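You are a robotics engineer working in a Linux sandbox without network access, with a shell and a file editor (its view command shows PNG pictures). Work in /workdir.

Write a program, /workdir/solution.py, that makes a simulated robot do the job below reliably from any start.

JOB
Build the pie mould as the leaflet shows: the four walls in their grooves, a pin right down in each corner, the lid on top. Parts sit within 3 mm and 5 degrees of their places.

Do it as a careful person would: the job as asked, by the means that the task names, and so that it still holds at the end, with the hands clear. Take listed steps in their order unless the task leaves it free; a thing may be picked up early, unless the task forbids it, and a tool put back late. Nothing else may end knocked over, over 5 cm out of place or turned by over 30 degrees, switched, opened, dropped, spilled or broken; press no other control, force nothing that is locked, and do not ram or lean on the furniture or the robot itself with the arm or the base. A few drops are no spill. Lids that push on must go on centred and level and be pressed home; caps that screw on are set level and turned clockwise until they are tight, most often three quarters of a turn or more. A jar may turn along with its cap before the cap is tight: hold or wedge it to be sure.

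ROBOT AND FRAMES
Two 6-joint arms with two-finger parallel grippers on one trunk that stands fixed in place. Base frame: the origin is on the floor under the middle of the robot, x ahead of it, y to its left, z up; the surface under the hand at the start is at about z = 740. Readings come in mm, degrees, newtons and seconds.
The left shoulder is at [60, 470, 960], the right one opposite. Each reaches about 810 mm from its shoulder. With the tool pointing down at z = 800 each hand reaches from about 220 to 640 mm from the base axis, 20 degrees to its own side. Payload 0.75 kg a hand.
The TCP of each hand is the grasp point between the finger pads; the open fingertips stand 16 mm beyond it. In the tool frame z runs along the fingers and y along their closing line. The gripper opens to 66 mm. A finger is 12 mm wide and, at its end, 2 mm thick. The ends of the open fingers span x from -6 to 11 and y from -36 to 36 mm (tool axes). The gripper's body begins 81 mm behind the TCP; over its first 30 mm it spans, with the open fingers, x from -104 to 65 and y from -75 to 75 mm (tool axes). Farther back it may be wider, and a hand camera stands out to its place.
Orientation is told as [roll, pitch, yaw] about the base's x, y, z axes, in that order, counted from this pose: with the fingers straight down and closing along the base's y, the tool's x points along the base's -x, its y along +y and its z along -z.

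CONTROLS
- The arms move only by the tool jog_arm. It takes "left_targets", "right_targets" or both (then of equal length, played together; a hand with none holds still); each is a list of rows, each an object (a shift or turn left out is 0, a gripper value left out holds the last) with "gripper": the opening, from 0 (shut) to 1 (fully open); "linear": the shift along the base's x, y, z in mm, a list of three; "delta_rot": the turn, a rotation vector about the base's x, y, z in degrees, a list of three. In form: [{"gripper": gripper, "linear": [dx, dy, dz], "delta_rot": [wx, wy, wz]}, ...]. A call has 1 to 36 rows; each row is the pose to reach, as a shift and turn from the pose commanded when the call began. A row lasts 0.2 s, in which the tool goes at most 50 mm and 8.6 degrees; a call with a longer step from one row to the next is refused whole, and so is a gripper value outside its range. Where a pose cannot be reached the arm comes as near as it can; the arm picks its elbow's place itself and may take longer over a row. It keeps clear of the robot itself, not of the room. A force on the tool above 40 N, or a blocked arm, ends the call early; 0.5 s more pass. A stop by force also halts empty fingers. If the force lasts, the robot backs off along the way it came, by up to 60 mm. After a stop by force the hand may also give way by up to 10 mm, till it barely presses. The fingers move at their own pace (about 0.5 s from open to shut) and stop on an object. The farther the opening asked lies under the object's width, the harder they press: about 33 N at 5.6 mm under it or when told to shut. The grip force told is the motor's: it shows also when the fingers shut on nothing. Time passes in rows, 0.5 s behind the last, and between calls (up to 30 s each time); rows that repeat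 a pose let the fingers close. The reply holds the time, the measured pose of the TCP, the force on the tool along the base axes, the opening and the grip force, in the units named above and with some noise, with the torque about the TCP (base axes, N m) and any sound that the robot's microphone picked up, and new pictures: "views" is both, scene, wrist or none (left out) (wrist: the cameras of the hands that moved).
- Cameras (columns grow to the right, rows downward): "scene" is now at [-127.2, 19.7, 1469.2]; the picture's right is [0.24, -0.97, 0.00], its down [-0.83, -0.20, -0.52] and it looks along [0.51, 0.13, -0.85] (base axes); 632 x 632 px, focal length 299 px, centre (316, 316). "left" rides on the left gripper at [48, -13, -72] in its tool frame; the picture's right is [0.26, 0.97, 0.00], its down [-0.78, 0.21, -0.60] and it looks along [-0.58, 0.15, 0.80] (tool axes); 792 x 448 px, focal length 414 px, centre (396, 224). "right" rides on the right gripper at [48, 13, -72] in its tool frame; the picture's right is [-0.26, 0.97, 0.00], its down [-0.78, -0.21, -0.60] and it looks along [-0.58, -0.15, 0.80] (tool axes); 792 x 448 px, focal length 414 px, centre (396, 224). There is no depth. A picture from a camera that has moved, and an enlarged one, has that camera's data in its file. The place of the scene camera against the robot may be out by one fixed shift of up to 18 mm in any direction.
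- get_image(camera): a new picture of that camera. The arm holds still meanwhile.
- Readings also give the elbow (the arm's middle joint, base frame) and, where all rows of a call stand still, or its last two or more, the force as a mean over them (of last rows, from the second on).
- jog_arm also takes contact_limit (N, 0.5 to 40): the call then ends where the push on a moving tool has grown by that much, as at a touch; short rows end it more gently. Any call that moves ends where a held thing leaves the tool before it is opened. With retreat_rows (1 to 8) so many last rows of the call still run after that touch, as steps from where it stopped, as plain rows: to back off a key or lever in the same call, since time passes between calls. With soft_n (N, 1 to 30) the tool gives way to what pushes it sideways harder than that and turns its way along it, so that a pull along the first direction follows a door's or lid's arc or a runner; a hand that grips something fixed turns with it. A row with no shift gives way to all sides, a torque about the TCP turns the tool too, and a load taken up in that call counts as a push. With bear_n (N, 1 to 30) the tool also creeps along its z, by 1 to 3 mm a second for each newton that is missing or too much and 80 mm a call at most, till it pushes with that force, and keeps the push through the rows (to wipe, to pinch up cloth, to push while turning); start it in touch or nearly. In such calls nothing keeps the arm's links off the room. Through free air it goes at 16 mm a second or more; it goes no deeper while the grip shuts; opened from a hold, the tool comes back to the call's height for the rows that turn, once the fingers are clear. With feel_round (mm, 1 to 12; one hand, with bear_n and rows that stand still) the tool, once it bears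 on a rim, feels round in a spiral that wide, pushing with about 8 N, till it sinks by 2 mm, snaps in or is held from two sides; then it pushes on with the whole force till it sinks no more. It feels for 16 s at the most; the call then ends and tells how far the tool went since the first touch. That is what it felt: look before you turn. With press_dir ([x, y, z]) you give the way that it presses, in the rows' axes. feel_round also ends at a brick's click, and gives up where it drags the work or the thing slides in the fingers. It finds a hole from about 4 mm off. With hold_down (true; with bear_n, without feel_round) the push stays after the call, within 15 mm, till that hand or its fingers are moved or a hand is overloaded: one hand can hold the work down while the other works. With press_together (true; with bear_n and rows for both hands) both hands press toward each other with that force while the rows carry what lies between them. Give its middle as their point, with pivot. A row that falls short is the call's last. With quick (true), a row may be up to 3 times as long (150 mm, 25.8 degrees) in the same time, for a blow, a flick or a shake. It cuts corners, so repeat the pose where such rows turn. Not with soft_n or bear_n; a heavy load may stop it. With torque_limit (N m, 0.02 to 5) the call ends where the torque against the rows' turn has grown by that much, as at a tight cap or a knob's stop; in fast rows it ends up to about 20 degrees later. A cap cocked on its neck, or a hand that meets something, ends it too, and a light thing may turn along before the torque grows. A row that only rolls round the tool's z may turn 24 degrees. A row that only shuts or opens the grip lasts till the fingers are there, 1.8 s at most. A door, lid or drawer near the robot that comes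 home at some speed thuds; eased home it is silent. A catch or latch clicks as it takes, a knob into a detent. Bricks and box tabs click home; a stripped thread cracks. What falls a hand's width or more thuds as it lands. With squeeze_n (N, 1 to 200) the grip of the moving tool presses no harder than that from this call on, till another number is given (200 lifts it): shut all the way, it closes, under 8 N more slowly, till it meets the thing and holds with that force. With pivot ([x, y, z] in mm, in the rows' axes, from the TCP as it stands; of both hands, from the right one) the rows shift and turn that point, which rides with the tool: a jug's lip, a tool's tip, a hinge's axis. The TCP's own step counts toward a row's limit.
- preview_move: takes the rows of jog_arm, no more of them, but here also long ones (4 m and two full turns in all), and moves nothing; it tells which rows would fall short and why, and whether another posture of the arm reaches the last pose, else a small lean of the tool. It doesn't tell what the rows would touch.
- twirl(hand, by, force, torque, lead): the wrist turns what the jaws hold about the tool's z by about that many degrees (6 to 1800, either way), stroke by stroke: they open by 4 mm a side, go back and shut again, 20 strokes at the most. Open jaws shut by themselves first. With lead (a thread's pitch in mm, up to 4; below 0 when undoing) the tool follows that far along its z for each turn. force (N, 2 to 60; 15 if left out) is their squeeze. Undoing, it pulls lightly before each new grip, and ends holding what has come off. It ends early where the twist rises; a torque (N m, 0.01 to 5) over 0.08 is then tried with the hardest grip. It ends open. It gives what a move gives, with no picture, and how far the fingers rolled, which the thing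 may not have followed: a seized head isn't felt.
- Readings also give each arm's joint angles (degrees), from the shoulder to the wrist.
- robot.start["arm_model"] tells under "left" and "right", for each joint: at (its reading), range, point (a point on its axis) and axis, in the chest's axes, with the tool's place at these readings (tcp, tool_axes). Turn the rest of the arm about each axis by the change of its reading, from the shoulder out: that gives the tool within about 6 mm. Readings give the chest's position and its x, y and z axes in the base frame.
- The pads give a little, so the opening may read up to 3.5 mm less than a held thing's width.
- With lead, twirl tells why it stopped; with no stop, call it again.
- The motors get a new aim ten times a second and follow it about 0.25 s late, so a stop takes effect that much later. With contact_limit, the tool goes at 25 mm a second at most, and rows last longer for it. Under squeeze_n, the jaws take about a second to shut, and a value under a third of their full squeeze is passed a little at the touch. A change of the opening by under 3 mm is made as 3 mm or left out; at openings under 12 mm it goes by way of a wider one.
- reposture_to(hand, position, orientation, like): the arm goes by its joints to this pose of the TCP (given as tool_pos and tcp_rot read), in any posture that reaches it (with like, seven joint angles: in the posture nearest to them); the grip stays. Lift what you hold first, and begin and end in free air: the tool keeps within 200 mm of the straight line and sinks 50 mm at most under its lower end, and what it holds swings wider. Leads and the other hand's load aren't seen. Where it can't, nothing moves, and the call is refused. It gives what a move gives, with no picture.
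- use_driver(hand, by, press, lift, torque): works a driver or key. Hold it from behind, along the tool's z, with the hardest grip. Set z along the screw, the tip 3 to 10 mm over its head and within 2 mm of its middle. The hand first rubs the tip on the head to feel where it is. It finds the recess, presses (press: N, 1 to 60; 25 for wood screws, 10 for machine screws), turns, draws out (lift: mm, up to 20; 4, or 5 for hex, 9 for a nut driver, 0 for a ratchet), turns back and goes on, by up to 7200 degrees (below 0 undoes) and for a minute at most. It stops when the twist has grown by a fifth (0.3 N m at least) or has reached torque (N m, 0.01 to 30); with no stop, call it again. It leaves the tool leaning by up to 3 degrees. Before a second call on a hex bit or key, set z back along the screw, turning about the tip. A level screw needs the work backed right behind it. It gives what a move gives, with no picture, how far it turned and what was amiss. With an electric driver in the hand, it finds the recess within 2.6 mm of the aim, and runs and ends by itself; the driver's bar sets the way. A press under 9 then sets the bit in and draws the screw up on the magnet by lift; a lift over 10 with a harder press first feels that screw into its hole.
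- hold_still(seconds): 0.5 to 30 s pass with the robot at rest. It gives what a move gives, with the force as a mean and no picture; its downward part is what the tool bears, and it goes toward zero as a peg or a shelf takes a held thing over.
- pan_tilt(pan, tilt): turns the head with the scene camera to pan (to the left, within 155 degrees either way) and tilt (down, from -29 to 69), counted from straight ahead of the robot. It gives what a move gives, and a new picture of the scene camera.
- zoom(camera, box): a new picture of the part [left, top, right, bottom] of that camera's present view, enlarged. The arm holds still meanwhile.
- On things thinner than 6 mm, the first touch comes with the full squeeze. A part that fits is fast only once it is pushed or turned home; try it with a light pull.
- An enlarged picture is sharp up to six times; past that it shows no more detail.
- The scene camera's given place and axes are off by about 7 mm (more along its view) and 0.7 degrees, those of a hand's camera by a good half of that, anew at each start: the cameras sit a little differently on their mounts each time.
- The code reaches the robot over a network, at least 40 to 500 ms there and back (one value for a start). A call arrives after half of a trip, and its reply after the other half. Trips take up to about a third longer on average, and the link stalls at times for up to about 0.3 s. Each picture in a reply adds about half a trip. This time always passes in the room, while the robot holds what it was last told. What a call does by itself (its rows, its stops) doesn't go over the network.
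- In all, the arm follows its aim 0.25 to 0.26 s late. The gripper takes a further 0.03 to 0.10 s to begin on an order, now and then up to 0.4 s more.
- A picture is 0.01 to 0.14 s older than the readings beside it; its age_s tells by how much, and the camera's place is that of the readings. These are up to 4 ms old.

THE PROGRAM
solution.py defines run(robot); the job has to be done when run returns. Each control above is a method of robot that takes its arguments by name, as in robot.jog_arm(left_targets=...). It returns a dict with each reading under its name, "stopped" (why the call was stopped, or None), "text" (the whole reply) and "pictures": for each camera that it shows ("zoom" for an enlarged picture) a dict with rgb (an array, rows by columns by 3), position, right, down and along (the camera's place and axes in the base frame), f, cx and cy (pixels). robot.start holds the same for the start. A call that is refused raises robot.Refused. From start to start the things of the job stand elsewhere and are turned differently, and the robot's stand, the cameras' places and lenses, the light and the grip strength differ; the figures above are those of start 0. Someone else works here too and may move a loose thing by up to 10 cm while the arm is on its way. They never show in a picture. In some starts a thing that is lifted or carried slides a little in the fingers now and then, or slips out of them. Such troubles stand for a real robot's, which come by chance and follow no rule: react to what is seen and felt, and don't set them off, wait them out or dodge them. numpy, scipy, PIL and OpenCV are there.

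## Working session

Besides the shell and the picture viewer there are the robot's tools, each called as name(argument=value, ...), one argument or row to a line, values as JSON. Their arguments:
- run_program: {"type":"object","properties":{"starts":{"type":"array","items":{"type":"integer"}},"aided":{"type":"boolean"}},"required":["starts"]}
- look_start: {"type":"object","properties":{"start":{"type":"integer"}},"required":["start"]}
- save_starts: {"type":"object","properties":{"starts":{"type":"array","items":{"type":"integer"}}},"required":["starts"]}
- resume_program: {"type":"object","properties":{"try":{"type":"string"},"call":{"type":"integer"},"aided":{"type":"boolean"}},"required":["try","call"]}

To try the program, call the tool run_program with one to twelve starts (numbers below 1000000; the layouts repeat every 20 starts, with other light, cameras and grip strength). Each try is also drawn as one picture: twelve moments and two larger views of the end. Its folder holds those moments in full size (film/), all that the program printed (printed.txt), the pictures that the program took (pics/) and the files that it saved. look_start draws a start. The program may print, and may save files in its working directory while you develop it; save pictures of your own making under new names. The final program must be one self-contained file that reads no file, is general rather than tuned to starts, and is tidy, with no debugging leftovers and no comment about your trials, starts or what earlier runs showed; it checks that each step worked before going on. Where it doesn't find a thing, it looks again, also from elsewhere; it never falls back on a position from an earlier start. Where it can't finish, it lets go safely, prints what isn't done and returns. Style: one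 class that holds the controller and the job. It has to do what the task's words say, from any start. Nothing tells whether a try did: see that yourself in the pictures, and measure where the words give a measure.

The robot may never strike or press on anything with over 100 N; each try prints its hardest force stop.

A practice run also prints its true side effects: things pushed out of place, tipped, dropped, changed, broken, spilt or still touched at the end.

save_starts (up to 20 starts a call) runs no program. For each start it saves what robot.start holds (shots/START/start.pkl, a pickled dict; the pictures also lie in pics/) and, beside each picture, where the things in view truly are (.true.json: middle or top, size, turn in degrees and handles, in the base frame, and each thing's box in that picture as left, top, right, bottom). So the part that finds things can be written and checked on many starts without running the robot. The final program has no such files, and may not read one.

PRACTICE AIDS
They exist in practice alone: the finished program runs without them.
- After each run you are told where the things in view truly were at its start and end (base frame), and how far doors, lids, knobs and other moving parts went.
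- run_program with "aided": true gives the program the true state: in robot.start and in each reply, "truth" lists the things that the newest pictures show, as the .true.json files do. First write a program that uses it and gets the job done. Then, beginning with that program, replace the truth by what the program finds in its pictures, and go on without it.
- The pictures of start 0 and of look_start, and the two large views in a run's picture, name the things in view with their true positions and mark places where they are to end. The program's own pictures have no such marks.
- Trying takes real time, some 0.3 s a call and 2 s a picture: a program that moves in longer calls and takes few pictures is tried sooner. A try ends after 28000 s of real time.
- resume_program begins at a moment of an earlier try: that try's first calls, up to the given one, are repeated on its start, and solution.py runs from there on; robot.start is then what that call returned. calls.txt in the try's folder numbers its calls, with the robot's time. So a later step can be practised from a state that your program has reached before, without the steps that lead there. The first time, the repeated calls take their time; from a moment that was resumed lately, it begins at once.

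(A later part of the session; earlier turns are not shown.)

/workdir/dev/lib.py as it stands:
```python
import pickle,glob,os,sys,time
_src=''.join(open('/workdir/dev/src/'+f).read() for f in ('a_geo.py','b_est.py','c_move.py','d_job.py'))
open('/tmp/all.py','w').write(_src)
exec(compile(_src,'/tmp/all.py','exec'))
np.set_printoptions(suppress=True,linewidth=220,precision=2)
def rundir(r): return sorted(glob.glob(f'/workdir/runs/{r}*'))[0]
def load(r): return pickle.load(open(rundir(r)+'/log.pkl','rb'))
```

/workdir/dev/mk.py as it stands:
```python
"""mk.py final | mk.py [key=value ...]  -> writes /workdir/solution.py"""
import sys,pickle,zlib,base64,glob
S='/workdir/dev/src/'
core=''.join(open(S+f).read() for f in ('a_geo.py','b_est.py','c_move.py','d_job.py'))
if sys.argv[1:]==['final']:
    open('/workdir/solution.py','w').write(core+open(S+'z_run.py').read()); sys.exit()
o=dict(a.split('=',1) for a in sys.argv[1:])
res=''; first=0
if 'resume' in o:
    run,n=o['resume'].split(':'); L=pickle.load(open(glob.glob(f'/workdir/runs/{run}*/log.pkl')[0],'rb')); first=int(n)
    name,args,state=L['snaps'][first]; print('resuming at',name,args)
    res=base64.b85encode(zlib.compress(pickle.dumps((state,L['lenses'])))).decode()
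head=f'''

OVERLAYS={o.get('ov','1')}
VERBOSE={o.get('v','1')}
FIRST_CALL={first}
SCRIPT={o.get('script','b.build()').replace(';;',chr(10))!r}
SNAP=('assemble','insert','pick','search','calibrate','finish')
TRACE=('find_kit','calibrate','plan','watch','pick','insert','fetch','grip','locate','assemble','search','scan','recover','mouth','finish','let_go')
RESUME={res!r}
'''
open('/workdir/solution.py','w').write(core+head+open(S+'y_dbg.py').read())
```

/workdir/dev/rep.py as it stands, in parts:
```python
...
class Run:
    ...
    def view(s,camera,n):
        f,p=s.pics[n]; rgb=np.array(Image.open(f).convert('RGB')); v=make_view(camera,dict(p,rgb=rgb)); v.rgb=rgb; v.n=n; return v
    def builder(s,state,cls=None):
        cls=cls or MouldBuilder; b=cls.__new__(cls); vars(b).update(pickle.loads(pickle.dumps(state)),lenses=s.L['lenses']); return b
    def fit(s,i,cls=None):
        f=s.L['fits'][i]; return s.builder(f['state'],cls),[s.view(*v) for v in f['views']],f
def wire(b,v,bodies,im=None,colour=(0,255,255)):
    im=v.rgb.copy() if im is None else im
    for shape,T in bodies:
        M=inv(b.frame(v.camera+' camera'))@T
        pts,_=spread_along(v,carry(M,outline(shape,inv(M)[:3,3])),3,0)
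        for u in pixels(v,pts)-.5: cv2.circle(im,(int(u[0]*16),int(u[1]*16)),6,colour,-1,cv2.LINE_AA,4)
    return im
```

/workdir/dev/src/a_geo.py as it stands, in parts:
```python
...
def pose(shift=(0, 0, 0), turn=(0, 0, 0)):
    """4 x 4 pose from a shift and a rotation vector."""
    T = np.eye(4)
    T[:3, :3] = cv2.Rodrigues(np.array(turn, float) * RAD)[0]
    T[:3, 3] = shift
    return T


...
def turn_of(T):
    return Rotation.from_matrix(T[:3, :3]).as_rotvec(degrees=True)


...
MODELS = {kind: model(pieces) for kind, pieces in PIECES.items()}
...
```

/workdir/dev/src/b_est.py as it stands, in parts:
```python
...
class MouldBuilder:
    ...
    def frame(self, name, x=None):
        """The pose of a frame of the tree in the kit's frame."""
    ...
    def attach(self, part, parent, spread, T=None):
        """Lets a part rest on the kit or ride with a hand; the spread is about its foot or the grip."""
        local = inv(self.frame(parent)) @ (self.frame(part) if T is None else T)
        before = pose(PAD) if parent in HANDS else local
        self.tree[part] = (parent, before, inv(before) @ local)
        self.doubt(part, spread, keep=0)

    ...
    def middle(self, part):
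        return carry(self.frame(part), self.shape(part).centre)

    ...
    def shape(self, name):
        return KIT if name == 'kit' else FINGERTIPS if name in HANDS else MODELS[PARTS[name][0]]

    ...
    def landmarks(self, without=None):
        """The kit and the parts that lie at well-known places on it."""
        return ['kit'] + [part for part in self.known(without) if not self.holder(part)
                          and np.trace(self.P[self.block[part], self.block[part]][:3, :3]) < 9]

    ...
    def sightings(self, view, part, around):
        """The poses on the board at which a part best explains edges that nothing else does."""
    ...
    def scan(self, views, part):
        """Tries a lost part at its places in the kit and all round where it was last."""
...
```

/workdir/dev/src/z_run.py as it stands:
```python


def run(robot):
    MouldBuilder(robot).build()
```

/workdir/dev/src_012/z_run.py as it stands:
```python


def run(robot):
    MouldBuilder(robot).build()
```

```bash
cd /workdir/dev; export OMP_NUM_THREADS=1; (timeout 500 python3 t_plan.py 0 1 2 3 4 6 7 > /tmp/p1.txt 2>&1 &  timeout 500 python3 t_plan.py 8 9 10 11 12 16 17 > /tmp/p2.txt 2>&1; wait); cat /tmp/p1.txt /tmp/p2.txt | sed 's/ wall//g; s/ pin//g' | cut -c1-520
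```

```text
0 (410, 130) rows 1484 time 23 
   far long: L s0,z60 t0v+ e73 | near long: L s0,z60 t5^+ e96 | left short: L s0,z61 t0v- e99 | right short: L s0,z61 t0v+ e56 | far left: L s0,z74 t0v+ e63 | near right: R s0,z74 t15^+ e60 | near left: L s0,z74 t5^- e51 | far right: L s0,z74 t15^- e44 | lid: L s0,z33 t20v- e45
1 (460, -20) rows 1499 time 24 
   far long: L s10,z60 t30^- e47 | near long: L s0,z60 t10^- e45 | left short: L s0,z61 t0v+ e53 | right short: L s14,z65 t35^- e100 > R s-14,z65 t40v+ e98 | far left: L s0,z74 t40^- e45 | near right: R s0,z74 t0v- e74 | near left: R s0,z74 t25v- e51 | far right: R s0,z74 t5v+ e56 | lid: R s0,z33 t10^+ e48
2 (560, 30) rows 1497 time 23 
   far long: L s50,z60 t50v- e39 | near long: L s10,z60 t20^- e43 | left short: L s0,z61 t10^- e44 | right short: L s14,z65 t35^- e88 > R s-14,z65 t40v+ e64 | far left: L s0,z74 t35^- e45 | near right: R s0,z74 t20v+ e59 | near left: L s0,z74 t50^- e43 | far right: R s0,z74 t35^+ e52 | lid: R s0,z33 t45^+ e43
3 (560, 130) rows 1375 time 20 
   far long: L s10,z60 t30^- e42 | near long: L s0,z60 t0v+ e49 | left short: L s0,z61 t0v- e53 | right short: L s0,z61 t35^- e50 | far left: L s0,z74 t15^- e55 | near right: R s0,z74 t35v+ e50 | near left: L s0,z74 t25^- e50 | far right: L s0,z74 t35v- e47 | lid: L s0,z33 t40^- e44
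4 (460, 30) rows 1483 time 23 
   far long: L s10,z60 t15^- e46 | near long: L s0,z60 t0v- e51 | left short: L s0,z61 t0v- e68 | right short: L s7,z65 t50v- e45 | far left: L s0,z74 t25^- e49 | near right: R s0,z74 t0v- e60 | near left: L s0,z74 t35v- e44 | far right: R s0,z74 t15v+ e58 | lid: R s0,z33 t20^+ e46
6 (510, 130) rows 1468 time 22 
   far long: L s0,z60 t10^- e46 | near long: L s0,z60 t0v+ e68 | left short: L s0,z61 t5^- e80 | right short: L s0,z61 t25^- e56 | far left: L s0,z74 t5v- e48 | near right: R s0,z74 t30v+ e58 | near left: L s0,z74 t15^- e47 | far right: L s0,z74 t25^- e44 | lid: L s0,z33 t30^- e40
7 (460, 130) rows 1347 time 24 
   far long: L s0,z60 t0v+ e57 | near long: L s0,z60 t0v+ e81 | left short: L s0,z61 t0v- e89 | right short: L s0,z61 t10^- e54 | far left: L s0,z74 t0v- e54 | near right: R s0,z74 t20v+ e55 | near left: L s0,z74 t10^- e51 | far right: L s0,z74 t20v- e44 | lid: L s0,z33 t25v- e44
8 (410, 80) rows 1595 time 24 
   far long: L s0,z60 t0v- e60 | near long: L s0,z60 t0v+ e78 | left short: L s0,z61 t0v+ e90 | right short: L s0,z61 t15^- e54 | far left: L s0,z74 t5^- e48 | near right: R s0,z74 t0v+ e56 | near left: L s0,z74 t20^- e51 | far right: R s0,z74 t15v+ e57 | lid: R s0,z33 t25^+ e44
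9 (610, 30) rows 1536 time 22 
   far long: L s40,z60 t40v- e41 lean18 | near long: L s20,z60 t40v- e41 | left short: L s0,z61 t25^- e46 | right short: L s14,z65 t35^- e72 > R s-14,z65 t40v+ e47 | far left: L s0,z74 t45^- e46 | near right: R s0,z74 t30v+ e58 | near left: L s0,z74 t55v- e37 | far right: R s0,z74 t45^- e50 | lid: R s0,z33 t45v+ e28
10 (510, -70) rows 1361 time 21 
   far long: R s-30,z60 t40^+ e44 | near long: R s-10,z60 t35^+ e47 | left short: L s0,z61 t20^- e39 | right short: R s-14,z61 t35v+ e27 | far left: R s0,z74 t35^+ e47 | near right: R s0,z74 t0v- e72 | near left: R s0,z74 t25v- e57 | far right: R s0,z74 t10^- e61 | lid: R s0,z33 t10^+ e47
11 (510, 30) rows 1524 time 24 
   far long: L s10,z60 t30^- e40 | near long: L s0,z60 t10^- e47 | left short: L s0,z61 t0v+ e50 | right short: L s14,z65 t35^- e100 > R s-14,z65 t40v+ e76 | far left: L s0,z74 t30^- e48 | near right: R s0,z74 t10v+ e59 | near left: L s0,z74 t40v- e42 | far right: R s0,z74 t25^- e58 | lid: R s0,z33 t30^+ e43
12 (560, -20) rows 1465 time 22 
   far long: L s30,z60 t40^- e37 lean12 | near long: L s20,z60 t30^- e40 | left short: L s0,z61 t20^- e41 | right short: L s14,z65 t35^- e83 > R s-14,z65 t40v+ e78 | far left: L s0,z74 t50v- e41 | near right: R s0,z74 t10v+ e57 | near left: R s0,z74 t40v- e45 | far right: R s0,z74 t30^- e58 | lid: R s0,z33 t30v- e43
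16 (510, -20) rows 1538 time 25 
   far long: L s30,z60 t40^- e40 | near long: L s10,z60 t20^- e46 | left short: L s0,z61 t10^- e47 | right short: L s14,z65 t35^- e97 > R s-14,z65 t40v+ e89 | far left: L s0,z74 t45^- e44 | near right: R s0,z74 t0v+ e60 | near left: R s0,z74 t35v- e54 | far right: R s0,z74 t15^+ e56 | lid: R s0,z33 t20^- e45
17 (610, 130) rows 1627 time 28 
   far long: L s10,z60 t35^- e36 lean9 | near long: L s10,z60 t15^- e44 | left short: L s0,z61 t10^- e50 | right short: L s0,z61 t50v- e44 | far left: L s0,z74 t25^- e56 | near right: R s0,z74 t45v+ e47 | near left: L s0,z74 t30^- e47 | far right: L s0,z74 t50^- e44 | lid: R s0,z33 t10^- e28 > L s0,z33 t35^- e37 (5s) | lid: L s0,z33 t40^- e46
```

```bash
cd /workdir/dev; cat > t_dbg.py <<'E'
from rep import *
R=Run('012_start6'); b=R.builder(R.L['end']); b.setbacks=0
print([ (e['n'],e['name'],e['kw'] if e['name']!='jog_arm' else '') for e in R.L['log'][-4:]])
views=[R.view('scene',300),R.view('left',298)]
b.lost={'lid'}; b.attach('lid','kit',[1]*6,pose((-20,-150,50),(0,0,40)))
for v in views: print(b.fit([v],b.landmarks()))
for v in views:
    t=time.time(); S=b.sightings(v,'lid',b.middle('lid')); print(time.time()-t)
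    for T in S: print(T[:3,3],turn_of(T))
t=time.time(); b.scan(views,'lid'); print(time.time()-t,b.lost,b.frame('lid'))
Image.fromarray(np.vstack([np.pad(wire(b,v,[(MODELS['lid'],b.frame('lid'))]),((0,0),(0,792-v.rgb.shape[1]),(0,0))) for v in views])).save('/tmp/m.png')
E
OMP_NUM_THREADS=1 python3 t_dbg.py
```

```text
[(297, 'get_image', {'camera': 'scene'}), (298, 'get_image', {'camera': 'left'}), (299, 'get_image', {'camera': 'right'}), (300, 'zoom', {'camera': 'scene', 'box': [177, 216, 383, 422]})]
True
True
0.38553667068481445
[ -69.57 -232.78    0.  ] [0. 0. 0.]
[ -69.57 -232.78    0.  ] [  0.   0. 176.]
[61.58 -4.59  0.  ] [0. 0. 0.]
[-26.44   1.34   0.  ] [0. 0. 0.]
[-212.29 -254.84    0.  ] [0. 0. 0.]
[60.28  0.95  0.  ] [  0.   0. 176.]
0.6877152919769287
[  10.82 -285.3     0.  ] [0. 0. 0.]
[  10.53 -224.66    0.  ] [0. 0. 0.]
[ -72.   -263.52    0.  ] [  0.   0. 104.]
[-201.05 -154.99    0.  ] [ 0.  0. 16.]
[ -69.84 -236.86    0.  ] [0. 0. 0.]
[  22.42 -290.19    0.  ] [0. 0. 0.]
5.103196144104004 set() [[   1.     -0.     -0.    -71.21]
 [   0.      1.      0.   -233.03]
 [   0.     -0.      1.      0.08]
 [   0.      0.      0.      1.  ]]
```

```bash
cd /workdir; python3 dev/mk.py ov=0; df -h /workdir | tail -1; du -sh runs
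```

```text
/dev/vda        252G  2.9G   79G   4% /
1.4G	runs
```

run_program(
  starts=[6,3,21,22,25,29,30,31,32,34,36,37],
)

```text
start 6: the program ran to its end; ended at 908 s after 375 calls; force stops 0; side effects: none; picture: runs/013_start6/film.png
truly, at the start (base frame, mm): long mould wall middle [345.0, 365.0, 788.0], turned -90.0 degrees; short mould wall middle [465.0, 425.0, 788.0], turned -90.0 degrees; long mould wall middle [405.0, 365.0, 788.0], turned -90.0 degrees; short mould wall middle [465.0, 303.0, 788.0], turned -90.0 degrees; corner pin middle [344.0, -40.0, 792.0], turned -90.0 degrees; corner pin middle [344.0, -85.0, 792.0], turned -90.0 degrees; corner pin middle [344.0, -131.0, 792.0], turned -90.0 degrees; corner pin middle [344.0, -175.0, 792.0], turned -90.0 degrees; wooden mould lid middle [440.0, -105.0, 773.0], turned -90.0 degrees; mould board middle [480.0, 130.0, 761.0], turned -90.0 degrees; mould base middle [510.0, 130.0, 759.0], turned -90.0 degrees
truly, at the end (base frame, mm): long mould wall middle [470.0, 129.0, 792.0], turned 90.0 degrees; short mould wall middle [511.0, 220.0, 792.0], turned -179.0 degrees; long mould wall middle [550.0, 130.0, 792.0], turned 90.0 degrees; short mould wall middle [510.0, 40.0, 792.0], turned 180.0 degrees; corner pin middle [551.0, 220.0, 804.0], turned -60.0 degrees; corner pin middle [471.0, 219.0, 804.0], turned 32.0 degrees; corner pin middle [344.0, -130.0, 792.0], turned -85.0 degrees; corner pin middle [469.0, 40.0, 804.0], turned -145.0 degrees; wooden mould lid middle [440.0, -105.0, 773.0], turned -90.0 degrees; mould base middle [510.0, 130.0, 759.0], turned -90.0 degrees; mould board middle [480.0, 130.0, 761.0], turned -90.0 degrees; leaflet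 middle [808.0, 126.0, 873.0], turned -99.0 degrees
[65] STOPPED stopped in row 21 (left hand): the held thing left the tool; the commanded pose is now the measured one
Trying again: the left arm was stopped: stopped in row 21 (left hand): the held thing left the tool; the commanded pose is now the measured one.
Trying again: the left short wall does not sit right.
[191] STOPPED stopped in row 5 (left hand): the held thing left the tool; the commanded pose is now the measured one
Trying again: the left arm was stopped: stopped in row 5 (left hand): the held thing left the tool; the commanded pose is now the measured one.
[350] STOPPED stopped in row 8 (left hand): the held thing left the tool; the commanded pose is now the measured one
Trying again: the left arm was stopped: stopped in row 8 (left hand): the held thing left the tool; the commanded pose is now the measured one.
Trying again: no hand can bring the far right pin to its place.
Trying again: no hand can bring the far right pin to its place.
Trying again: no hand can bring the far right pin to its place.
Trying again: no hand can bring the far right pin to its place.
Trying again: no hand can bring the far right pin to its place.
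emble(part)
    ~~~~~~~~~~~~~^^^^^^
  File "solution.py", line 1489, in method
    result = getattr(super(Debug, s), name)(*a, **k)
  File "solution.py", line 1340, in assemble
    self.fetch(part)
    ~~~~~~~~~~^^^^^^
  File "solution.py", line 1489, in method
    result = getattr(super(Debug, s), name)(*a, **k)
  File "solution.py", line 1260, in fetch
    first, *second = self.plan(part)
                     ~~~~~~~~~^^^^^^
  File "solution.py", line 1489, in method
    result = getattr(super(Debug, s), name)(*a, **k)
  File "solution.py", line 1110, in plan
    raise RuntimeError(f'no hand can bring the {part} to its place')
RuntimeError: no hand can bring the far right pin to its place

cpu 177.310225006

start 3: the program ran to its end; ended at 331 s after 147 calls; force stops 0; side effects: none; picture: runs/013_start3/film.png
truly, at the start (base frame, mm): long mould wall middle [395.0, 365.0, 788.0], turned -90.0 degrees; short mould wall middle [515.0, 425.0, 788.0], turned -90.0 degrees; long mould wall middle [455.0, 365.0, 788.0], turned -90.0 degrees; short mould wall middle [515.0, 303.0, 788.0], turned -90.0 degrees; corner pin middle [394.0, -40.0, 792.0], turned -90.0 degrees; corner pin middle [394.0, -85.0, 792.0], turned -90.0 degrees; corner pin middle [394.0, -131.0, 792.0], turned -90.0 degrees; corner pin middle [394.0, -175.0, 792.0], turned -90.0 degrees; wooden mould lid middle [490.0, -105.0, 773.0], turned -90.0 degrees; mould board middle [530.0, 130.0, 761.0], turned -90.0 degrees; mould base middle [560.0, 130.0, 759.0], turned -90.0 degrees
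truly, at the end (base frame, mm): long mould wall middle [520.0, 130.0, 792.0], turned -90.0 degrees; short mould wall middle [571.0, 250.0, 764.0], turned 45.0 degrees; long mould wall middle [600.0, 130.0, 792.0], turned 90.0 degrees; short mould wall middle [515.0, 303.0, 788.0], turned -90.0 degrees; corner pin middle [394.0, -40.0, 792.0], turned -90.0 degrees; corner pin middle [394.0, -86.0, 792.0], turned -90.0 degrees; corner pin middle [394.0, -131.0, 792.0], turned -90.0 degrees; corner pin middle [394.0, -176.0, 792.0], turned -90.0 degrees; wooden mould lid middle [490.0, -105.0, 773.0], turned -90.0 degrees; mould base middle [560.0, 130.0, 759.0], turned -90.0 degrees; mould board middle [530.0, 130.0, 761.0], turned -90.0 degrees; leaflet middle [854.0, 152.0, 873.0], turned -99.0 degrees
[100] STOPPED stopped in row 5 (left hand): the held thing left the tool; the commanded pose is now the measured one
Trying again: the left arm was stopped: stopped in row 5 (left hand): the held thing left the tool; the commanded pose is now the measured one.
[124] STOPPED stopped in row 25 (left hand): the held thing left the tool; the commanded pose is now the measured one
Trying again: the left arm was stopped: stopped in row 25 (left hand): the held thing left the tool; the commanded pose is now the measured one.
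Trying again: no hand can bring the left short wall to its place.
Trying again: no hand can bring the left short wall to its place.
Trying again: no hand can bring the left short wall to its place.
Trying again: no hand can bring the left short wall to its place.
ble(part)
    ~~~~~~~~~~~~~^^^^^^
  File "solution.py", line 1489, in method
    result = getattr(super(Debug, s), name)(*a, **k)
  File "solution.py", line 1340, in assemble
    self.fetch(part)
    ~~~~~~~~~~^^^^^^
  File "solution.py", line 1489, in method
    result = getattr(super(Debug, s), name)(*a, **k)
  File "solution.py", line 1260, in fetch
    first, *second = self.plan(part)
                     ~~~~~~~~~^^^^^^
  File "solution.py", line 1489, in method
    result = getattr(super(Debug, s), name)(*a, **k)
  File "solution.py", line 1110, in plan
    raise RuntimeError(f'no hand can bring the {part} to its place')
RuntimeError: no hand can bring the left short wall to its place

cpu 63.225164133

start 21: the program ran to its end; ended at 684 s after 336 calls; force stops 0; side effects: none; picture: runs/013_start21/film.png
truly, at the start (base frame, mm): long mould wall middle [295.0, 215.0, 788.0], turned -90.0 degrees; short mould wall middle [415.0, 275.0, 788.0], turned -90.0 degrees; long mould wall middle [355.0, 215.0, 788.0], turned -90.0 degrees; short mould wall middle [415.0, 153.0, 788.0], turned -90.0 degrees; corner pin middle [294.0, -190.0, 792.0], turned -90.0 degrees; corner pin middle [294.0, -235.0, 792.0], turned -90.0 degrees; corner pin middle [294.0, -281.0, 792.0], turned -90.0 degrees; corner pin middle [294.0, -325.0, 792.0], turned -90.0 degrees; wooden mould lid middle [390.0, -255.0, 773.0], turned -90.0 degrees; mould board middle [430.0, -20.0, 761.0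], turned -90.0 degrees; mould base middle [460.0, -20.0, 759.0], turned -90.0 degrees
truly, at the end (base frame, mm): long mould wall middle [420.0, -20.0, 792.0], turned -90.0 degrees; short mould wall middle [460.0, 70.0, 792.0], turned 180.0 degrees; long mould wall middle [500.0, -20.0, 792.0], turned -90.0 degrees; short mould wall middle [460.0, -110.0, 792.0], turned -180.0 degrees; corner pin middle [500.0, 70.0, 804.0], turned -119.0 degrees; corner pin middle [421.0, 70.0, 804.0], turned 15.0 degrees; corner pin middle [501.0, -111.0, 804.0], turned 60.0 degrees; corner pin middle [421.0, -110.0, 804.0], turned -165.0 degrees; wooden mould lid middle [460.0, -21.0, 842.0], turned -90.0 degrees; mould base middle [460.0, -20.0, 759.0], turned -90.0 degrees; mould board middle [430.0, -20.0, 761.0], turned -90.0 degrees; leaflet middle [779.0, -22.0, 873.0], turned -80.0 degrees
cpu 105.14151211

start 22: the program ran to its end; ended at 779 s after 351 calls; force stops 0; side effects: none; picture: runs/013_start22/film.png
truly, at the start (base frame, mm): long mould wall middle [395.0, 265.0, 788.0], turned -90.0 degrees; short mould wall middle [515.0, 325.0, 788.0], turned -90.0 degrees; long mould wall middle [455.0, 265.0, 788.0], turned -90.0 degrees; short mould wall middle [515.0, 203.0, 788.0], turned -90.0 degrees; corner pin middle [394.0, -140.0, 792.0], turned -90.0 degrees; corner pin middle [394.0, -185.0, 792.0], turned -90.0 degrees; corner pin middle [394.0, -231.0, 792.0], turned -90.0 degrees; corner pin middle [394.0, -275.0, 792.0], turned -90.0 degrees; wooden mould lid middle [490.0, -205.0, 773.0], turned -90.0 degrees; mould board middle [530.0, 30.0, 761.0], turned -90.0 degrees; mould base middle [560.0, 30.0, 759.0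], turned -90.0 degrees
truly, at the end (base frame, mm): long mould wall middle [520.0, 29.0, 792.0], turned 90.0 degrees; short mould wall middle [561.0, 120.0, 792.0], turned 1.0 degrees; long mould wall middle [600.0, 30.0, 792.0], turned -90.0 degrees; short mould wall middle [560.0, -60.0, 792.0], turned -180.0 degrees; corner pin middle [601.0, 120.0, 804.0], turned -104.0 degrees; corner pin middle [521.0, 119.0, 804.0], turned -16.0 degrees; corner pin middle [600.0, -60.0, 804.0], turned -165.0 degrees; corner pin middle [520.0, -61.0, 804.0], turned -178.0 degrees; wooden mould lid middle [559.0, 30.0, 842.0], turned -90.0 degrees; mould base middle [560.0, 30.0, 759.0], turned -90.0 degrees; mould board middle [530.0, 30.0, 761.0], turned -90.0 degrees; leaflet middle [847.0, -23.0, 873.0], turned -91.0 degrees
Trying again: something is in the way of the right hand.
cpu 106.538462472

start 25: the program ran to its end; ended at 770 s after 348 calls; force stops 0; side effects: none; picture: runs/013_start25/film.png
truly, at the start (base frame, mm): long mould wall middle [295.0, 265.0, 788.0], turned -90.0 degrees; short mould wall middle [415.0, 325.0, 788.0], turned -90.0 degrees; long mould wall middle [355.0, 265.0, 788.0], turned -90.0 degrees; short mould wall middle [415.0, 203.0, 788.0], turned -90.0 degrees; corner pin middle [294.0, -140.0, 792.0], turned -90.0 degrees; corner pin middle [294.0, -185.0, 792.0], turned -90.0 degrees; corner pin middle [294.0, -231.0, 792.0], turned -90.0 degrees; corner pin middle [294.0, -275.0, 792.0], turned -90.0 degrees; wooden mould lid middle [390.0, -205.0, 773.0], turned -90.0 degrees; mould base middle [460.0, 30.0, 759.0], turned -90.0 degrees; mould board middle [430.0, 30.0, 761.0], turned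 -90.0 degrees; leaflet middle [754.0, -16.0, 873.0], turned -96.0 degrees
truly, at the end (base frame, mm): long mould wall middle [420.0, 30.0, 792.0], turned -90.0 degrees; short mould wall middle [460.0, 121.0, 792.0], turned 180.0 degrees; long mould wall middle [500.0, 30.0, 792.0], turned -90.0 degrees; short mould wall middle [461.0, -59.0, 792.0], turned 0.0 degrees; corner pin middle [500.0, 121.0, 804.0], turned -106.0 degrees; corner pin middle [420.0, 122.0, 804.0], turned 36.0 degrees; corner pin middle [501.0, -59.0, 804.0], turned 180.0 degrees; corner pin middle [421.0, -59.0, 804.0], turned 60.0 degrees; wooden mould lid middle [461.0, 31.0, 842.0], turned 90.0 degrees; mould base middle [460.0, 30.0, 759.0], turned -90.0 degrees; mould board middle [430.0, 30.0, 761.0], turned -90.0 degrees; leaflet middle [754.0, -16.0, 873.0], turned -96.0 degrees
Trying again: something is in the way of the left hand.
cpu 101.753911495

start 29: the program ran to its end; ended at 1151 s after 470 calls; force stops 0; side effects: none; picture: runs/013_start29/film.png
truly, at the start (base frame, mm): long mould wall middle [445.0, 265.0, 788.0], turned -90.0 degrees; short mould wall middle [565.0, 325.0, 788.0], turned -90.0 degrees; long mould wall middle [505.0, 265.0, 788.0], turned -90.0 degrees; short mould wall middle [565.0, 203.0, 788.0], turned -90.0 degrees; corner pin middle [444.0, -140.0, 792.0], turned -90.0 degrees; corner pin middle [444.0, -186.0, 792.0], turned -90.0 degrees; corner pin middle [444.0, -231.0, 792.0], turned -90.0 degrees; corner pin middle [444.0, -275.0, 792.0], turned -90.0 degrees; wooden mould lid middle [540.0, -205.0, 773.0], turned -90.0 degrees; mould board middle [580.0, 30.0, 761.0], turned -90.0 degrees; mould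 base middle [610.0, 30.0, 759.0], turned -90.0 degrees
truly, at the end (base frame, mm): long mould wall middle [569.0, 29.0, 792.0], turned -90.0 degrees; short mould wall middle [609.0, 120.0, 792.0], turned 1.0 degrees; long mould wall middle [649.0, 30.0, 792.0], turned -90.0 degrees; short mould wall middle [610.0, -61.0, 792.0], turned -179.0 degrees; corner pin middle [649.0, 120.0, 804.0], turned -103.0 degrees; corner pin middle [568.0, 120.0, 804.0], turned -32.0 degrees; corner pin middle [650.0, -61.0, 804.0], turned 0.0 degrees; corner pin middle [569.0, -62.0, 804.0], turned -179.0 degrees; wooden mould lid middle [609.0, 30.0, 842.0], turned -90.0 degrees; mould base middle [609.0, 30.0, 759.0], turned -90.0 degrees; mould board middle [580.0, 30.0, 761.0], turned -90.0 degrees; leaflet middle [912.0, -26.0, 873.0], turned -78.0 degrees
Trying again: the left short wall does not sit right.
Trying again: the left short wall does not sit right.
Trying again: something is in the way of the right hand.
Trying again: the right arm does not reach.
cpu 127.873780926

start 30: the program ran to its end; ended at 832 s after 403 calls; force stops 0; side effects: none; picture: runs/013_start30/film.png
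truly, at the start (base frame, mm): long mould wall middle [345.0, 165.0, 788.0], turned -90.0 degrees; short mould wall middle [465.0, 225.0, 788.0], turned -90.0 degrees; long mould wall middle [405.0, 165.0, 788.0], turned -90.0 degrees; short mould wall middle [465.0, 103.0, 788.0], turned -90.0 degrees; corner pin middle [344.0, -240.0, 792.0], turned -90.0 degrees; corner pin middle [344.0, -285.0, 792.0], turned -90.0 degrees; corner pin middle [344.0, -331.0, 792.0], turned -90.0 degrees; corner pin middle [344.0, -375.0, 792.0], turned -90.0 degrees; wooden mould lid middle [440.0, -305.0, 773.0], turned -90.0 degrees; mould board middle [480.0, -70.0, 761.0], turned -90.0 degrees; mould base middle [510.0, -70.0, 759.0], turned -90.0 degrees
truly, at the end (base frame, mm): long mould wall middle [470.0, -70.0, 792.0], turned -90.0 degrees; short mould wall middle [510.0, 20.0, 792.0], turned 0.0 degrees; long mould wall middle [550.0, -70.0, 792.0], turned -90.0 degrees; short mould wall middle [510.0, -160.0, 792.0], turned 180.0 degrees; corner pin middle [550.0, 19.0, 804.0], turned 122.0 degrees; corner pin middle [471.0, 20.0, 804.0], turned 0.0 degrees; corner pin middle [551.0, -160.0, 804.0], turned 105.0 degrees; corner pin middle [470.0, -160.0, 804.0], turned -167.0 degrees; wooden mould lid middle [510.0, -71.0, 842.0], turned -90.0 degrees; mould base middle [510.0, -70.0, 759.0], turned -90.0 degrees; mould board middle [480.0, -70.0, 761.0], turned -90.0 degrees; leaflet middle [791.0, -152.0, 873.0], turned -84.0 degrees
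Trying again: something is in the way of the right hand.
Trying again: the lid does not sit right.
Trying again: the lid does not sit right.
cpu 122.954447155

start 31: the program ran to its end; ended at 785 s after 345 calls; force stops 0; side effects: none; picture: runs/013_start31/film.png
truly, at the start (base frame, mm): long mould wall middle [345.0, 265.0, 788.0], turned -90.0 degrees; short mould wall middle [465.0, 325.0, 788.0], turned -90.0 degrees; long mould wall middle [405.0, 265.0, 788.0], turned -90.0 degrees; short mould wall middle [465.0, 203.0, 788.0], turned -90.0 degrees; corner pin middle [344.0, -140.0, 792.0], turned -90.0 degrees; corner pin middle [344.0, -185.0, 792.0], turned -90.0 degrees; corner pin middle [344.0, -230.0, 792.0], turned -90.0 degrees; corner pin middle [344.0, -275.0, 792.0], turned -90.0 degrees; wooden mould lid middle [440.0, -205.0, 773.0], turned -90.0 degrees; mould board middle [480.0, 30.0, 761.0], turned -90.0 degrees; mould base middle [510.0, 30.0, 759.0], turned -90.0 degrees
truly, at the end (base frame, mm): long mould wall middle [470.0, 29.0, 792.0], turned -90.0 degrees; short mould wall middle [510.0, 120.0, 792.0], turned 0.0 degrees; long mould wall middle [550.0, 30.0, 792.0], turned -90.0 degrees; short mould wall middle [511.0, -60.0, 792.0], turned -180.0 degrees; corner pin middle [550.0, 120.0, 804.0], turned -103.0 degrees; corner pin middle [471.0, 120.0, 804.0], turned -15.0 degrees; corner pin middle [551.0, -60.0, 804.0], turned 76.0 degrees; corner pin middle [471.0, -61.0, 804.0], turned 60.0 degrees; wooden mould lid middle [510.0, 29.0, 842.0], turned -90.0 degrees; mould base middle [510.0, 30.0, 759.0], turned -90.0 degrees; mould board middle [480.0, 30.0, 761.0], turned -90.0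 degrees; leaflet middle [812.0, 23.0, 873.0], turned -96.0 degrees
cpu 106.748696131

start 32: the program ran to its end; ended at 914 s after 371 calls; force stops 0; side effects: none; picture: runs/013_start32/film.png
truly, at the start (base frame, mm): long mould wall middle [395.0, 215.0, 788.0], turned -90.0 degrees; short mould wall middle [515.0, 275.0, 788.0], turned -90.0 degrees; long mould wall middle [455.0, 215.0, 788.0], turned -90.0 degrees; short mould wall middle [515.0, 153.0, 788.0], turned -90.0 degrees; corner pin middle [394.0, -190.0, 792.0], turned -90.0 degrees; corner pin middle [394.0, -235.0, 792.0], turned -90.0 degrees; corner pin middle [394.0, -281.0, 792.0], turned -90.0 degrees; corner pin middle [394.0, -325.0, 792.0], turned -90.0 degrees; wooden mould lid middle [490.0, -255.0, 773.0], turned -90.0 degrees; mould board middle [530.0, -20.0, 761.0], turned -90.0 degrees; mould base middle [560.0, -20.0, 759.0], turned -90.0 degrees
truly, at the end (base frame, mm): long mould wall middle [520.0, -20.0, 792.0], turned 90.0 degrees; short mould wall middle [560.0, 70.0, 792.0], turned 0.0 degrees; long mould wall middle [600.0, -20.0, 792.0], turned -90.0 degrees; short mould wall middle [561.0, -110.0, 792.0], turned -180.0 degrees; corner pin middle [600.0, 70.0, 804.0], turned -101.0 degrees; corner pin middle [521.0, 70.0, 804.0], turned 31.0 degrees; corner pin middle [601.0, -109.0, 804.0], turned -165.0 degrees; corner pin middle [521.0, -109.0, 804.0], turned -90.0 degrees; wooden mould lid middle [562.0, -19.0, 842.0], turned -90.0 degrees; mould base middle [560.0, -20.0, 759.0], turned -90.0 degrees; mould board middle [530.0, -20.0, 761.0], turned -90.0 degrees; leaflet middle [853.0, -112.0, 873.0], turned -90.0 degrees
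Trying again: the right short wall does not sit right.
cpu 102.636984694

start 34: the program ran to its end; ended at 921 s after 385 calls; force stops 0; side effects: none; picture: runs/013_start34/film.png
truly, at the start (base frame, mm): long mould wall middle [395.0, 265.0, 788.0], turned -90.0 degrees; short mould wall middle [515.0, 325.0, 788.0], turned -90.0 degrees; long mould wall middle [455.0, 265.0, 788.0], turned -90.0 degrees; short mould wall middle [515.0, 203.0, 788.0], turned -90.0 degrees; corner pin middle [394.0, -140.0, 792.0], turned -90.0 degrees; corner pin middle [394.0, -185.0, 792.0], turned -90.0 degrees; corner pin middle [394.0, -231.0, 792.0], turned -90.0 degrees; corner pin middle [394.0, -275.0, 792.0], turned -90.0 degrees; wooden mould lid middle [490.0, -205.0, 773.0], turned -90.0 degrees; mould board middle [530.0, 30.0, 761.0], turned -90.0 degrees; mould base middle [560.0, 30.0, 759.0], turned -90.0 degrees
truly, at the end (base frame, mm): long mould wall middle [519.0, 29.0, 792.0], turned -90.0 degrees; short mould wall middle [560.0, 120.0, 792.0], turned 0.0 degrees; long mould wall middle [600.0, 30.0, 792.0], turned -90.0 degrees; short mould wall middle [560.0, -60.0, 792.0], turned -180.0 degrees; corner pin middle [600.0, 120.0, 804.0], turned -105.0 degrees; corner pin middle [520.0, 120.0, 804.0], turned 1.0 degrees; corner pin middle [600.0, -60.0, 804.0], turned -166.0 degrees; corner pin middle [520.0, -61.0, 804.0], turned -165.0 degrees; wooden mould lid middle [560.0, 30.0, 842.0], turned -90.0 degrees; mould base middle [560.0, 30.0, 759.0], turned -90.0 degrees; mould board middle [530.0, 30.0, 761.0], turned -90.0 degrees; leaflet middle [869.0, 7.0, 873.0], turned -100.0 degrees
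Trying again: the right short wall does not sit right.
cpu 112.250242935

start 36: the program ran to its end; ended at 862 s after 350 calls; force stops 0; side effects: none; picture: runs/013_start36/film.png
truly, at the start (base frame, mm): long mould wall middle [345.0, 215.0, 788.0], turned -90.0 degrees; short mould wall middle [465.0, 275.0, 788.0], turned -90.0 degrees; long mould wall middle [405.0, 215.0, 788.0], turned -90.0 degrees; short mould wall middle [465.0, 153.0, 788.0], turned -90.0 degrees; corner pin middle [344.0, -190.0, 792.0], turned -90.0 degrees; corner pin middle [344.0, -235.0, 792.0], turned -90.0 degrees; corner pin middle [344.0, -281.0, 792.0], turned -90.0 degrees; corner pin middle [344.0, -325.0, 792.0], turned -90.0 degrees; wooden mould lid middle [440.0, -255.0, 773.0], turned -90.0 degrees; mould board middle [480.0, -20.0, 761.0], turned -90.0 degrees; mould base middle [510.0, -20.0, 759.0], turned -90.0 degrees
truly, at the end (base frame, mm): long mould wall middle [470.0, -20.0, 792.0], turned 90.0 degrees; short mould wall middle [510.0, 70.0, 792.0], turned 0.0 degrees; long mould wall middle [550.0, -20.0, 792.0], turned -90.0 degrees; short mould wall middle [511.0, -110.0, 792.0], turned 180.0 degrees; corner pin middle [550.0, 70.0, 804.0], turned -135.0 degrees; corner pin middle [470.0, 70.0, 804.0], turned 31.0 degrees; corner pin middle [550.0, -111.0, 804.0], turned 105.0 degrees; corner pin middle [470.0, -110.0, 804.0], turned 120.0 degrees; wooden mould lid middle [510.0, -20.0, 842.0], turned -90.0 degrees; mould base middle [510.0, -20.0, 759.0], turned -90.0 degrees; mould board middle [480.0, -20.0, 761.0], turned -90.0 degrees; leaflet middle [794.0, -28.0, 873.0], turned -96.0 degrees
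cpu 103.564161843

start 37: the program ran to its end; ended at 901 s after 379 calls; force stops 0; side effects: none; picture: runs/013_start37/film.png
truly, at the start (base frame, mm): long mould wall middle [445.0, 365.0, 788.0], turned -90.0 degrees; short mould wall middle [565.0, 425.0, 788.0], turned -90.0 degrees; long mould wall middle [505.0, 365.0, 788.0], turned -90.0 degrees; short mould wall middle [565.0, 303.0, 788.0], turned -90.0 degrees; corner pin middle [444.0, -40.0, 792.0], turned -90.0 degrees; corner pin middle [444.0, -86.0, 792.0], turned -90.0 degrees; corner pin middle [444.0, -131.0, 792.0], turned -90.0 degrees; corner pin middle [444.0, -175.0, 792.0], turned -90.0 degrees; wooden mould lid middle [540.0, -105.0, 773.0], turned -90.0 degrees; mould board middle [580.0, 130.0, 761.0], turned -90.0 degrees; mould base middle [610.0, 130.0, 759.0], turned -90.0 degrees
truly, at the end (base frame, mm): long mould wall middle [570.0, 129.0, 792.0], turned 90.0 degrees; short mould wall middle [611.0, 219.0, 792.0], turned 0.0 degrees; long mould wall middle [650.0, 129.0, 792.0], turned -90.0 degrees; short mould wall middle [611.0, 40.0, 792.0], turned 0.0 degrees; corner pin middle [650.0, 219.0, 804.0], turned -59.0 degrees; corner pin middle [571.0, 219.0, 804.0], turned -56.0 degrees; corner pin middle [651.0, 39.0, 804.0], turned -89.0 degrees; corner pin middle [571.0, 39.0, 804.0], turned -179.0 degrees; wooden mould lid middle [611.0, 129.0, 842.0], turned -90.0 degrees; mould base middle [610.0, 130.0, 759.0], turned -90.0 degrees; mould board middle [580.0, 130.0, 761.0], turned -90.0 degrees; leaflet middle [919.0, 177.0, 873.0], turned -91.0 degrees
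[193] STOPPED stopped in row 6 (right hand): the held thing left the tool; the commanded pose is now the measured one
Trying again: the right arm was stopped: stopped in row 6 (right hand): the held thing left the tool; the commanded pose is now the measured one.
Trying again: something is in the way of the left hand.
Trying again: something is in the way of the left hand.
[334] STOPPED stopped in row 10 (right hand): the held thing left the tool; the commanded pose is now the measured one
Trying again: the right arm was stopped: stopped in row 10 (right hand): the held thing left the tool; the commanded pose is now the measured one.
Trying again: something is in the way of the left hand.
cpu 112.46388429
```

```bash
cd /workdir; grep -h "raised" runs/013_start*/trace.txt | grep -v "fetch raised\|assemble raised\|plan raised" | cut -c1-130 | head -0; for s in 3 6 37; do echo == $s; grep -B1 -A0 "left the tool" runs/013_start$s/trace.txt | grep -v "fetch raised" | cut -c1-150; grep -A8 " scan " runs/013_start$s/trace.txt | grep "fit#" | sed 's/others.*s at/at/' | cut -c1-200; done
```

```text
== 3
[99 224s]     gap 2.0
[101 227s]    pick raised RuntimeError('the left arm was stopped: stopped in row 5 (left hand): the held thing left the tool; the commanded pose is no
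--
[121 271s]     gap 66.0
[125 292s]   insert raised RuntimeError('the left arm was stopped: stopped in row 25 (left hand): the held thing left the tool; the commanded pose is 
[109 240s]    fit#60 ['scene108', 'left109'] left short wall 1 OK q 1.33 n 302 m 219 chi 1 at [-45.3 297.3   0.3] turn [  4.1  -3.5 -89.6] sd [0.2 0.2 0.3]
[133 310s]    fit#67 ['scene132', 'left133'] left short wall 1 OK q 1.50 n 224 m 193 chi 12 at [-14.6 144.9   7.6] turn [ -48.6   92.3 -110.6] sd [0.2 0.2 0.3]
== 6
[64 182s]     gap 66.1
[66 189s]   insert raised RuntimeError('the left arm was stopped: stopped in row 21 (left hand): the held thing left the tool; the commanded pose is n
--
[190 463s]     gap 2.0
[192 466s]    pick raised RuntimeError('the left arm was stopped: stopped in row 5 (left hand): the held thing left the tool; the commanded pose is no
--
[349 810s]     gap 11.7
[351 814s]    pick raised RuntimeError('the left arm was stopped: stopped in row 8 (left hand): the held thing left the tool; the commanded pose is no
[74 207s]    fit#39 ['scene73', 'left74'] near long wall 1 OK q 1.57 n 444 m 426 chi 9 at [-40.2   5.4   9.2] turn [3.2 0.1 0.3] sd [0.1 0.2 0.2]
[200 478s]    fit#94 ['scene199', 'left200'] right short wall 1 OK q 1.50 n 295 m 264 chi 1 at [-46.2 172.7   0.5] turn [ -4.9   5.  -89.9] sd [0.2 0.2 0.2]
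[359 831s]    fit#173 ['scene358', 'right359'] far right pin 1 OK q 1.31 n 75 m 52 chi 2 at [-110.  -187.9    0.4] turn [ -3. -57.] sd [0.5 0.8 0.9]
== 37
[192 477s]     gap 11.7
[194 480s]    pick raised RuntimeError('the right arm was stopped: stopped in row 6 (right hand): the held thing left the tool; the commanded pose is 
--
[333 790s]      gap 66.0
[335 794s]    insert raised RuntimeError('the right arm was stopped: stopped in row 10 (right hand): the held thing left the tool; the commanded pose 
[201 495s]    fit#102 ['scene200', 'right201'] near right pin 1 OK q 1.52 n 60 m 55 chi 0 at [-165.  -305.2    0.3] turn [ 0.2 -1.8] sd [0.9 0.5 0.6]
[343 807s]    fit#167 ['scene342', 'right343'] lid 1 OK q 1.91 n 458 m 600 chi 1 at [ -68.9 -201.8   -0.1] turn [ 0.1  0.2 18.3] sd [0.1 0.1 0.2]
```

```bash
cd /workdir; for s in 22 25 29 30 37; do echo == $s; grep -B3 "insert raised.*\(in the way\|not reach\)\|pick raised.*\(in the way\|not reach\)" runs/013_start$s/trace.txt | sed -e 's/others.*s at/at/; s/ dq .*//; s/  */ /g' | cut -c1-170; done
```

```text
== 22
[329 742s] fit#179 ['scene327', 'right328', 'left329'] lid 1 OK q 1.65 n 723 m 753 chi 10 at [ -1.4 -0.2 101.7] turn [-0.3 0.4 0.3] sd [0.1 0.1 0.1]
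[330 747s] drive right rows 5 (True,) at [ -2.1 -1.1 119. ] miss [-1.6 -0.4 -3.5]
[331 749s] drive right rows 3 (True,) at [ -2.7 -2.3 114.8] miss [-2.3 -1.7 -7.7]
[331 749s] insert raised RuntimeError('something is in the way of the right hand')
== 25
[145 345s] fit#77 ['scene143', 'right144', 'left145'] right short wall 1 OK q 1.54 n 388 m 363 chi 2 at [ -0.7 -90.4 20. ] turn [-0.2 0.1 -0.1] sd [0.1 0.1 0.1]
[146 350s] drive left rows 7 (False,) at [ 0.3 -92. 75.4] miss [ 0.6 -2.2 6.1]
[147 353s] drive left rows 6 (False,) at [ 0.8 -92.7 75.2] miss [ 1. -2.8 11.9]
[147 353s] insert raised RuntimeError('something is in the way of the left hand')
== 29
[412 1018s] fit#208 ['left412'] kit 9 OK q 1.45 n 720 m 596 chi 18 others [] 0.1s 
[412 1018s] fit#209 ['scene410', 'right411', 'left412'] lid 1 OK q 1.41 n 688 m 552 chi 8 at [ -2.3 0.9 107.6] turn [-0.1 0.2 0.1] sd [0.1 0.2 0.1]
[413 1025s] drive right rows 7 (True,) at [ 1.1 -0.2 116.2] miss [-0.6 -1.4 -8.7]
[413 1025s] insert raised RuntimeError('something is in the way of the right hand')
--
[419 1034s] fit#211 ['right419'] kit 9 BAD q 1.88 n 17 m 20 chi 3 others [] 0.2s 
[420 1034s] fit#212 ['left420'] kit 9 OK q 1.50 n 757 m 683 chi 3 others [] 0.1s 
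[420 1034s] fit#213 ['scene418', 'right419', 'left420'] lid 1 OK q 1.40 n 684 m 546 chi 5 at [ 0.5 0.6 95.1] turn [ 2.4 -2.5 -0.2] sd [0.1 0.1 0.1]
[420 1034s] insert raised RuntimeError('the right arm does not reach')
== 30
[79 198s] grip right 0
[80 199s] gap 2.5
[81 202s] drive right rows 8 (False,) at [-165. 221. 81.9] miss [-0.3 -2.7 -8.5]
[81 202s] pick raised RuntimeError('something is in the way of the right hand')
== 37
[296 710s] drive left rows 3 (True,) at [ 40.1 -89. 158.8] miss [-0.2 1.2 1.3]
[297 712s] drive left rows 2 (True,) at [ 39.8 -89.2 155.7] miss [-0.5 1. -1.8]
[298 714s] drive left rows 2 (True,) at [ 39.3 -90.2 149.1] miss [-1. 0.1 -8.3]
[298 714s] insert raised RuntimeError('something is in the way of the left hand')
--
[355 846s] grip left 0
[356 848s] gap 26.9
[357 851s] drive left rows 8 (False,) at [ -66.7 -199.8 55.4] miss [ 0.1 2.4 -9.8]
[357 851s] pick raised RuntimeError('something is in the way of the left hand')
```

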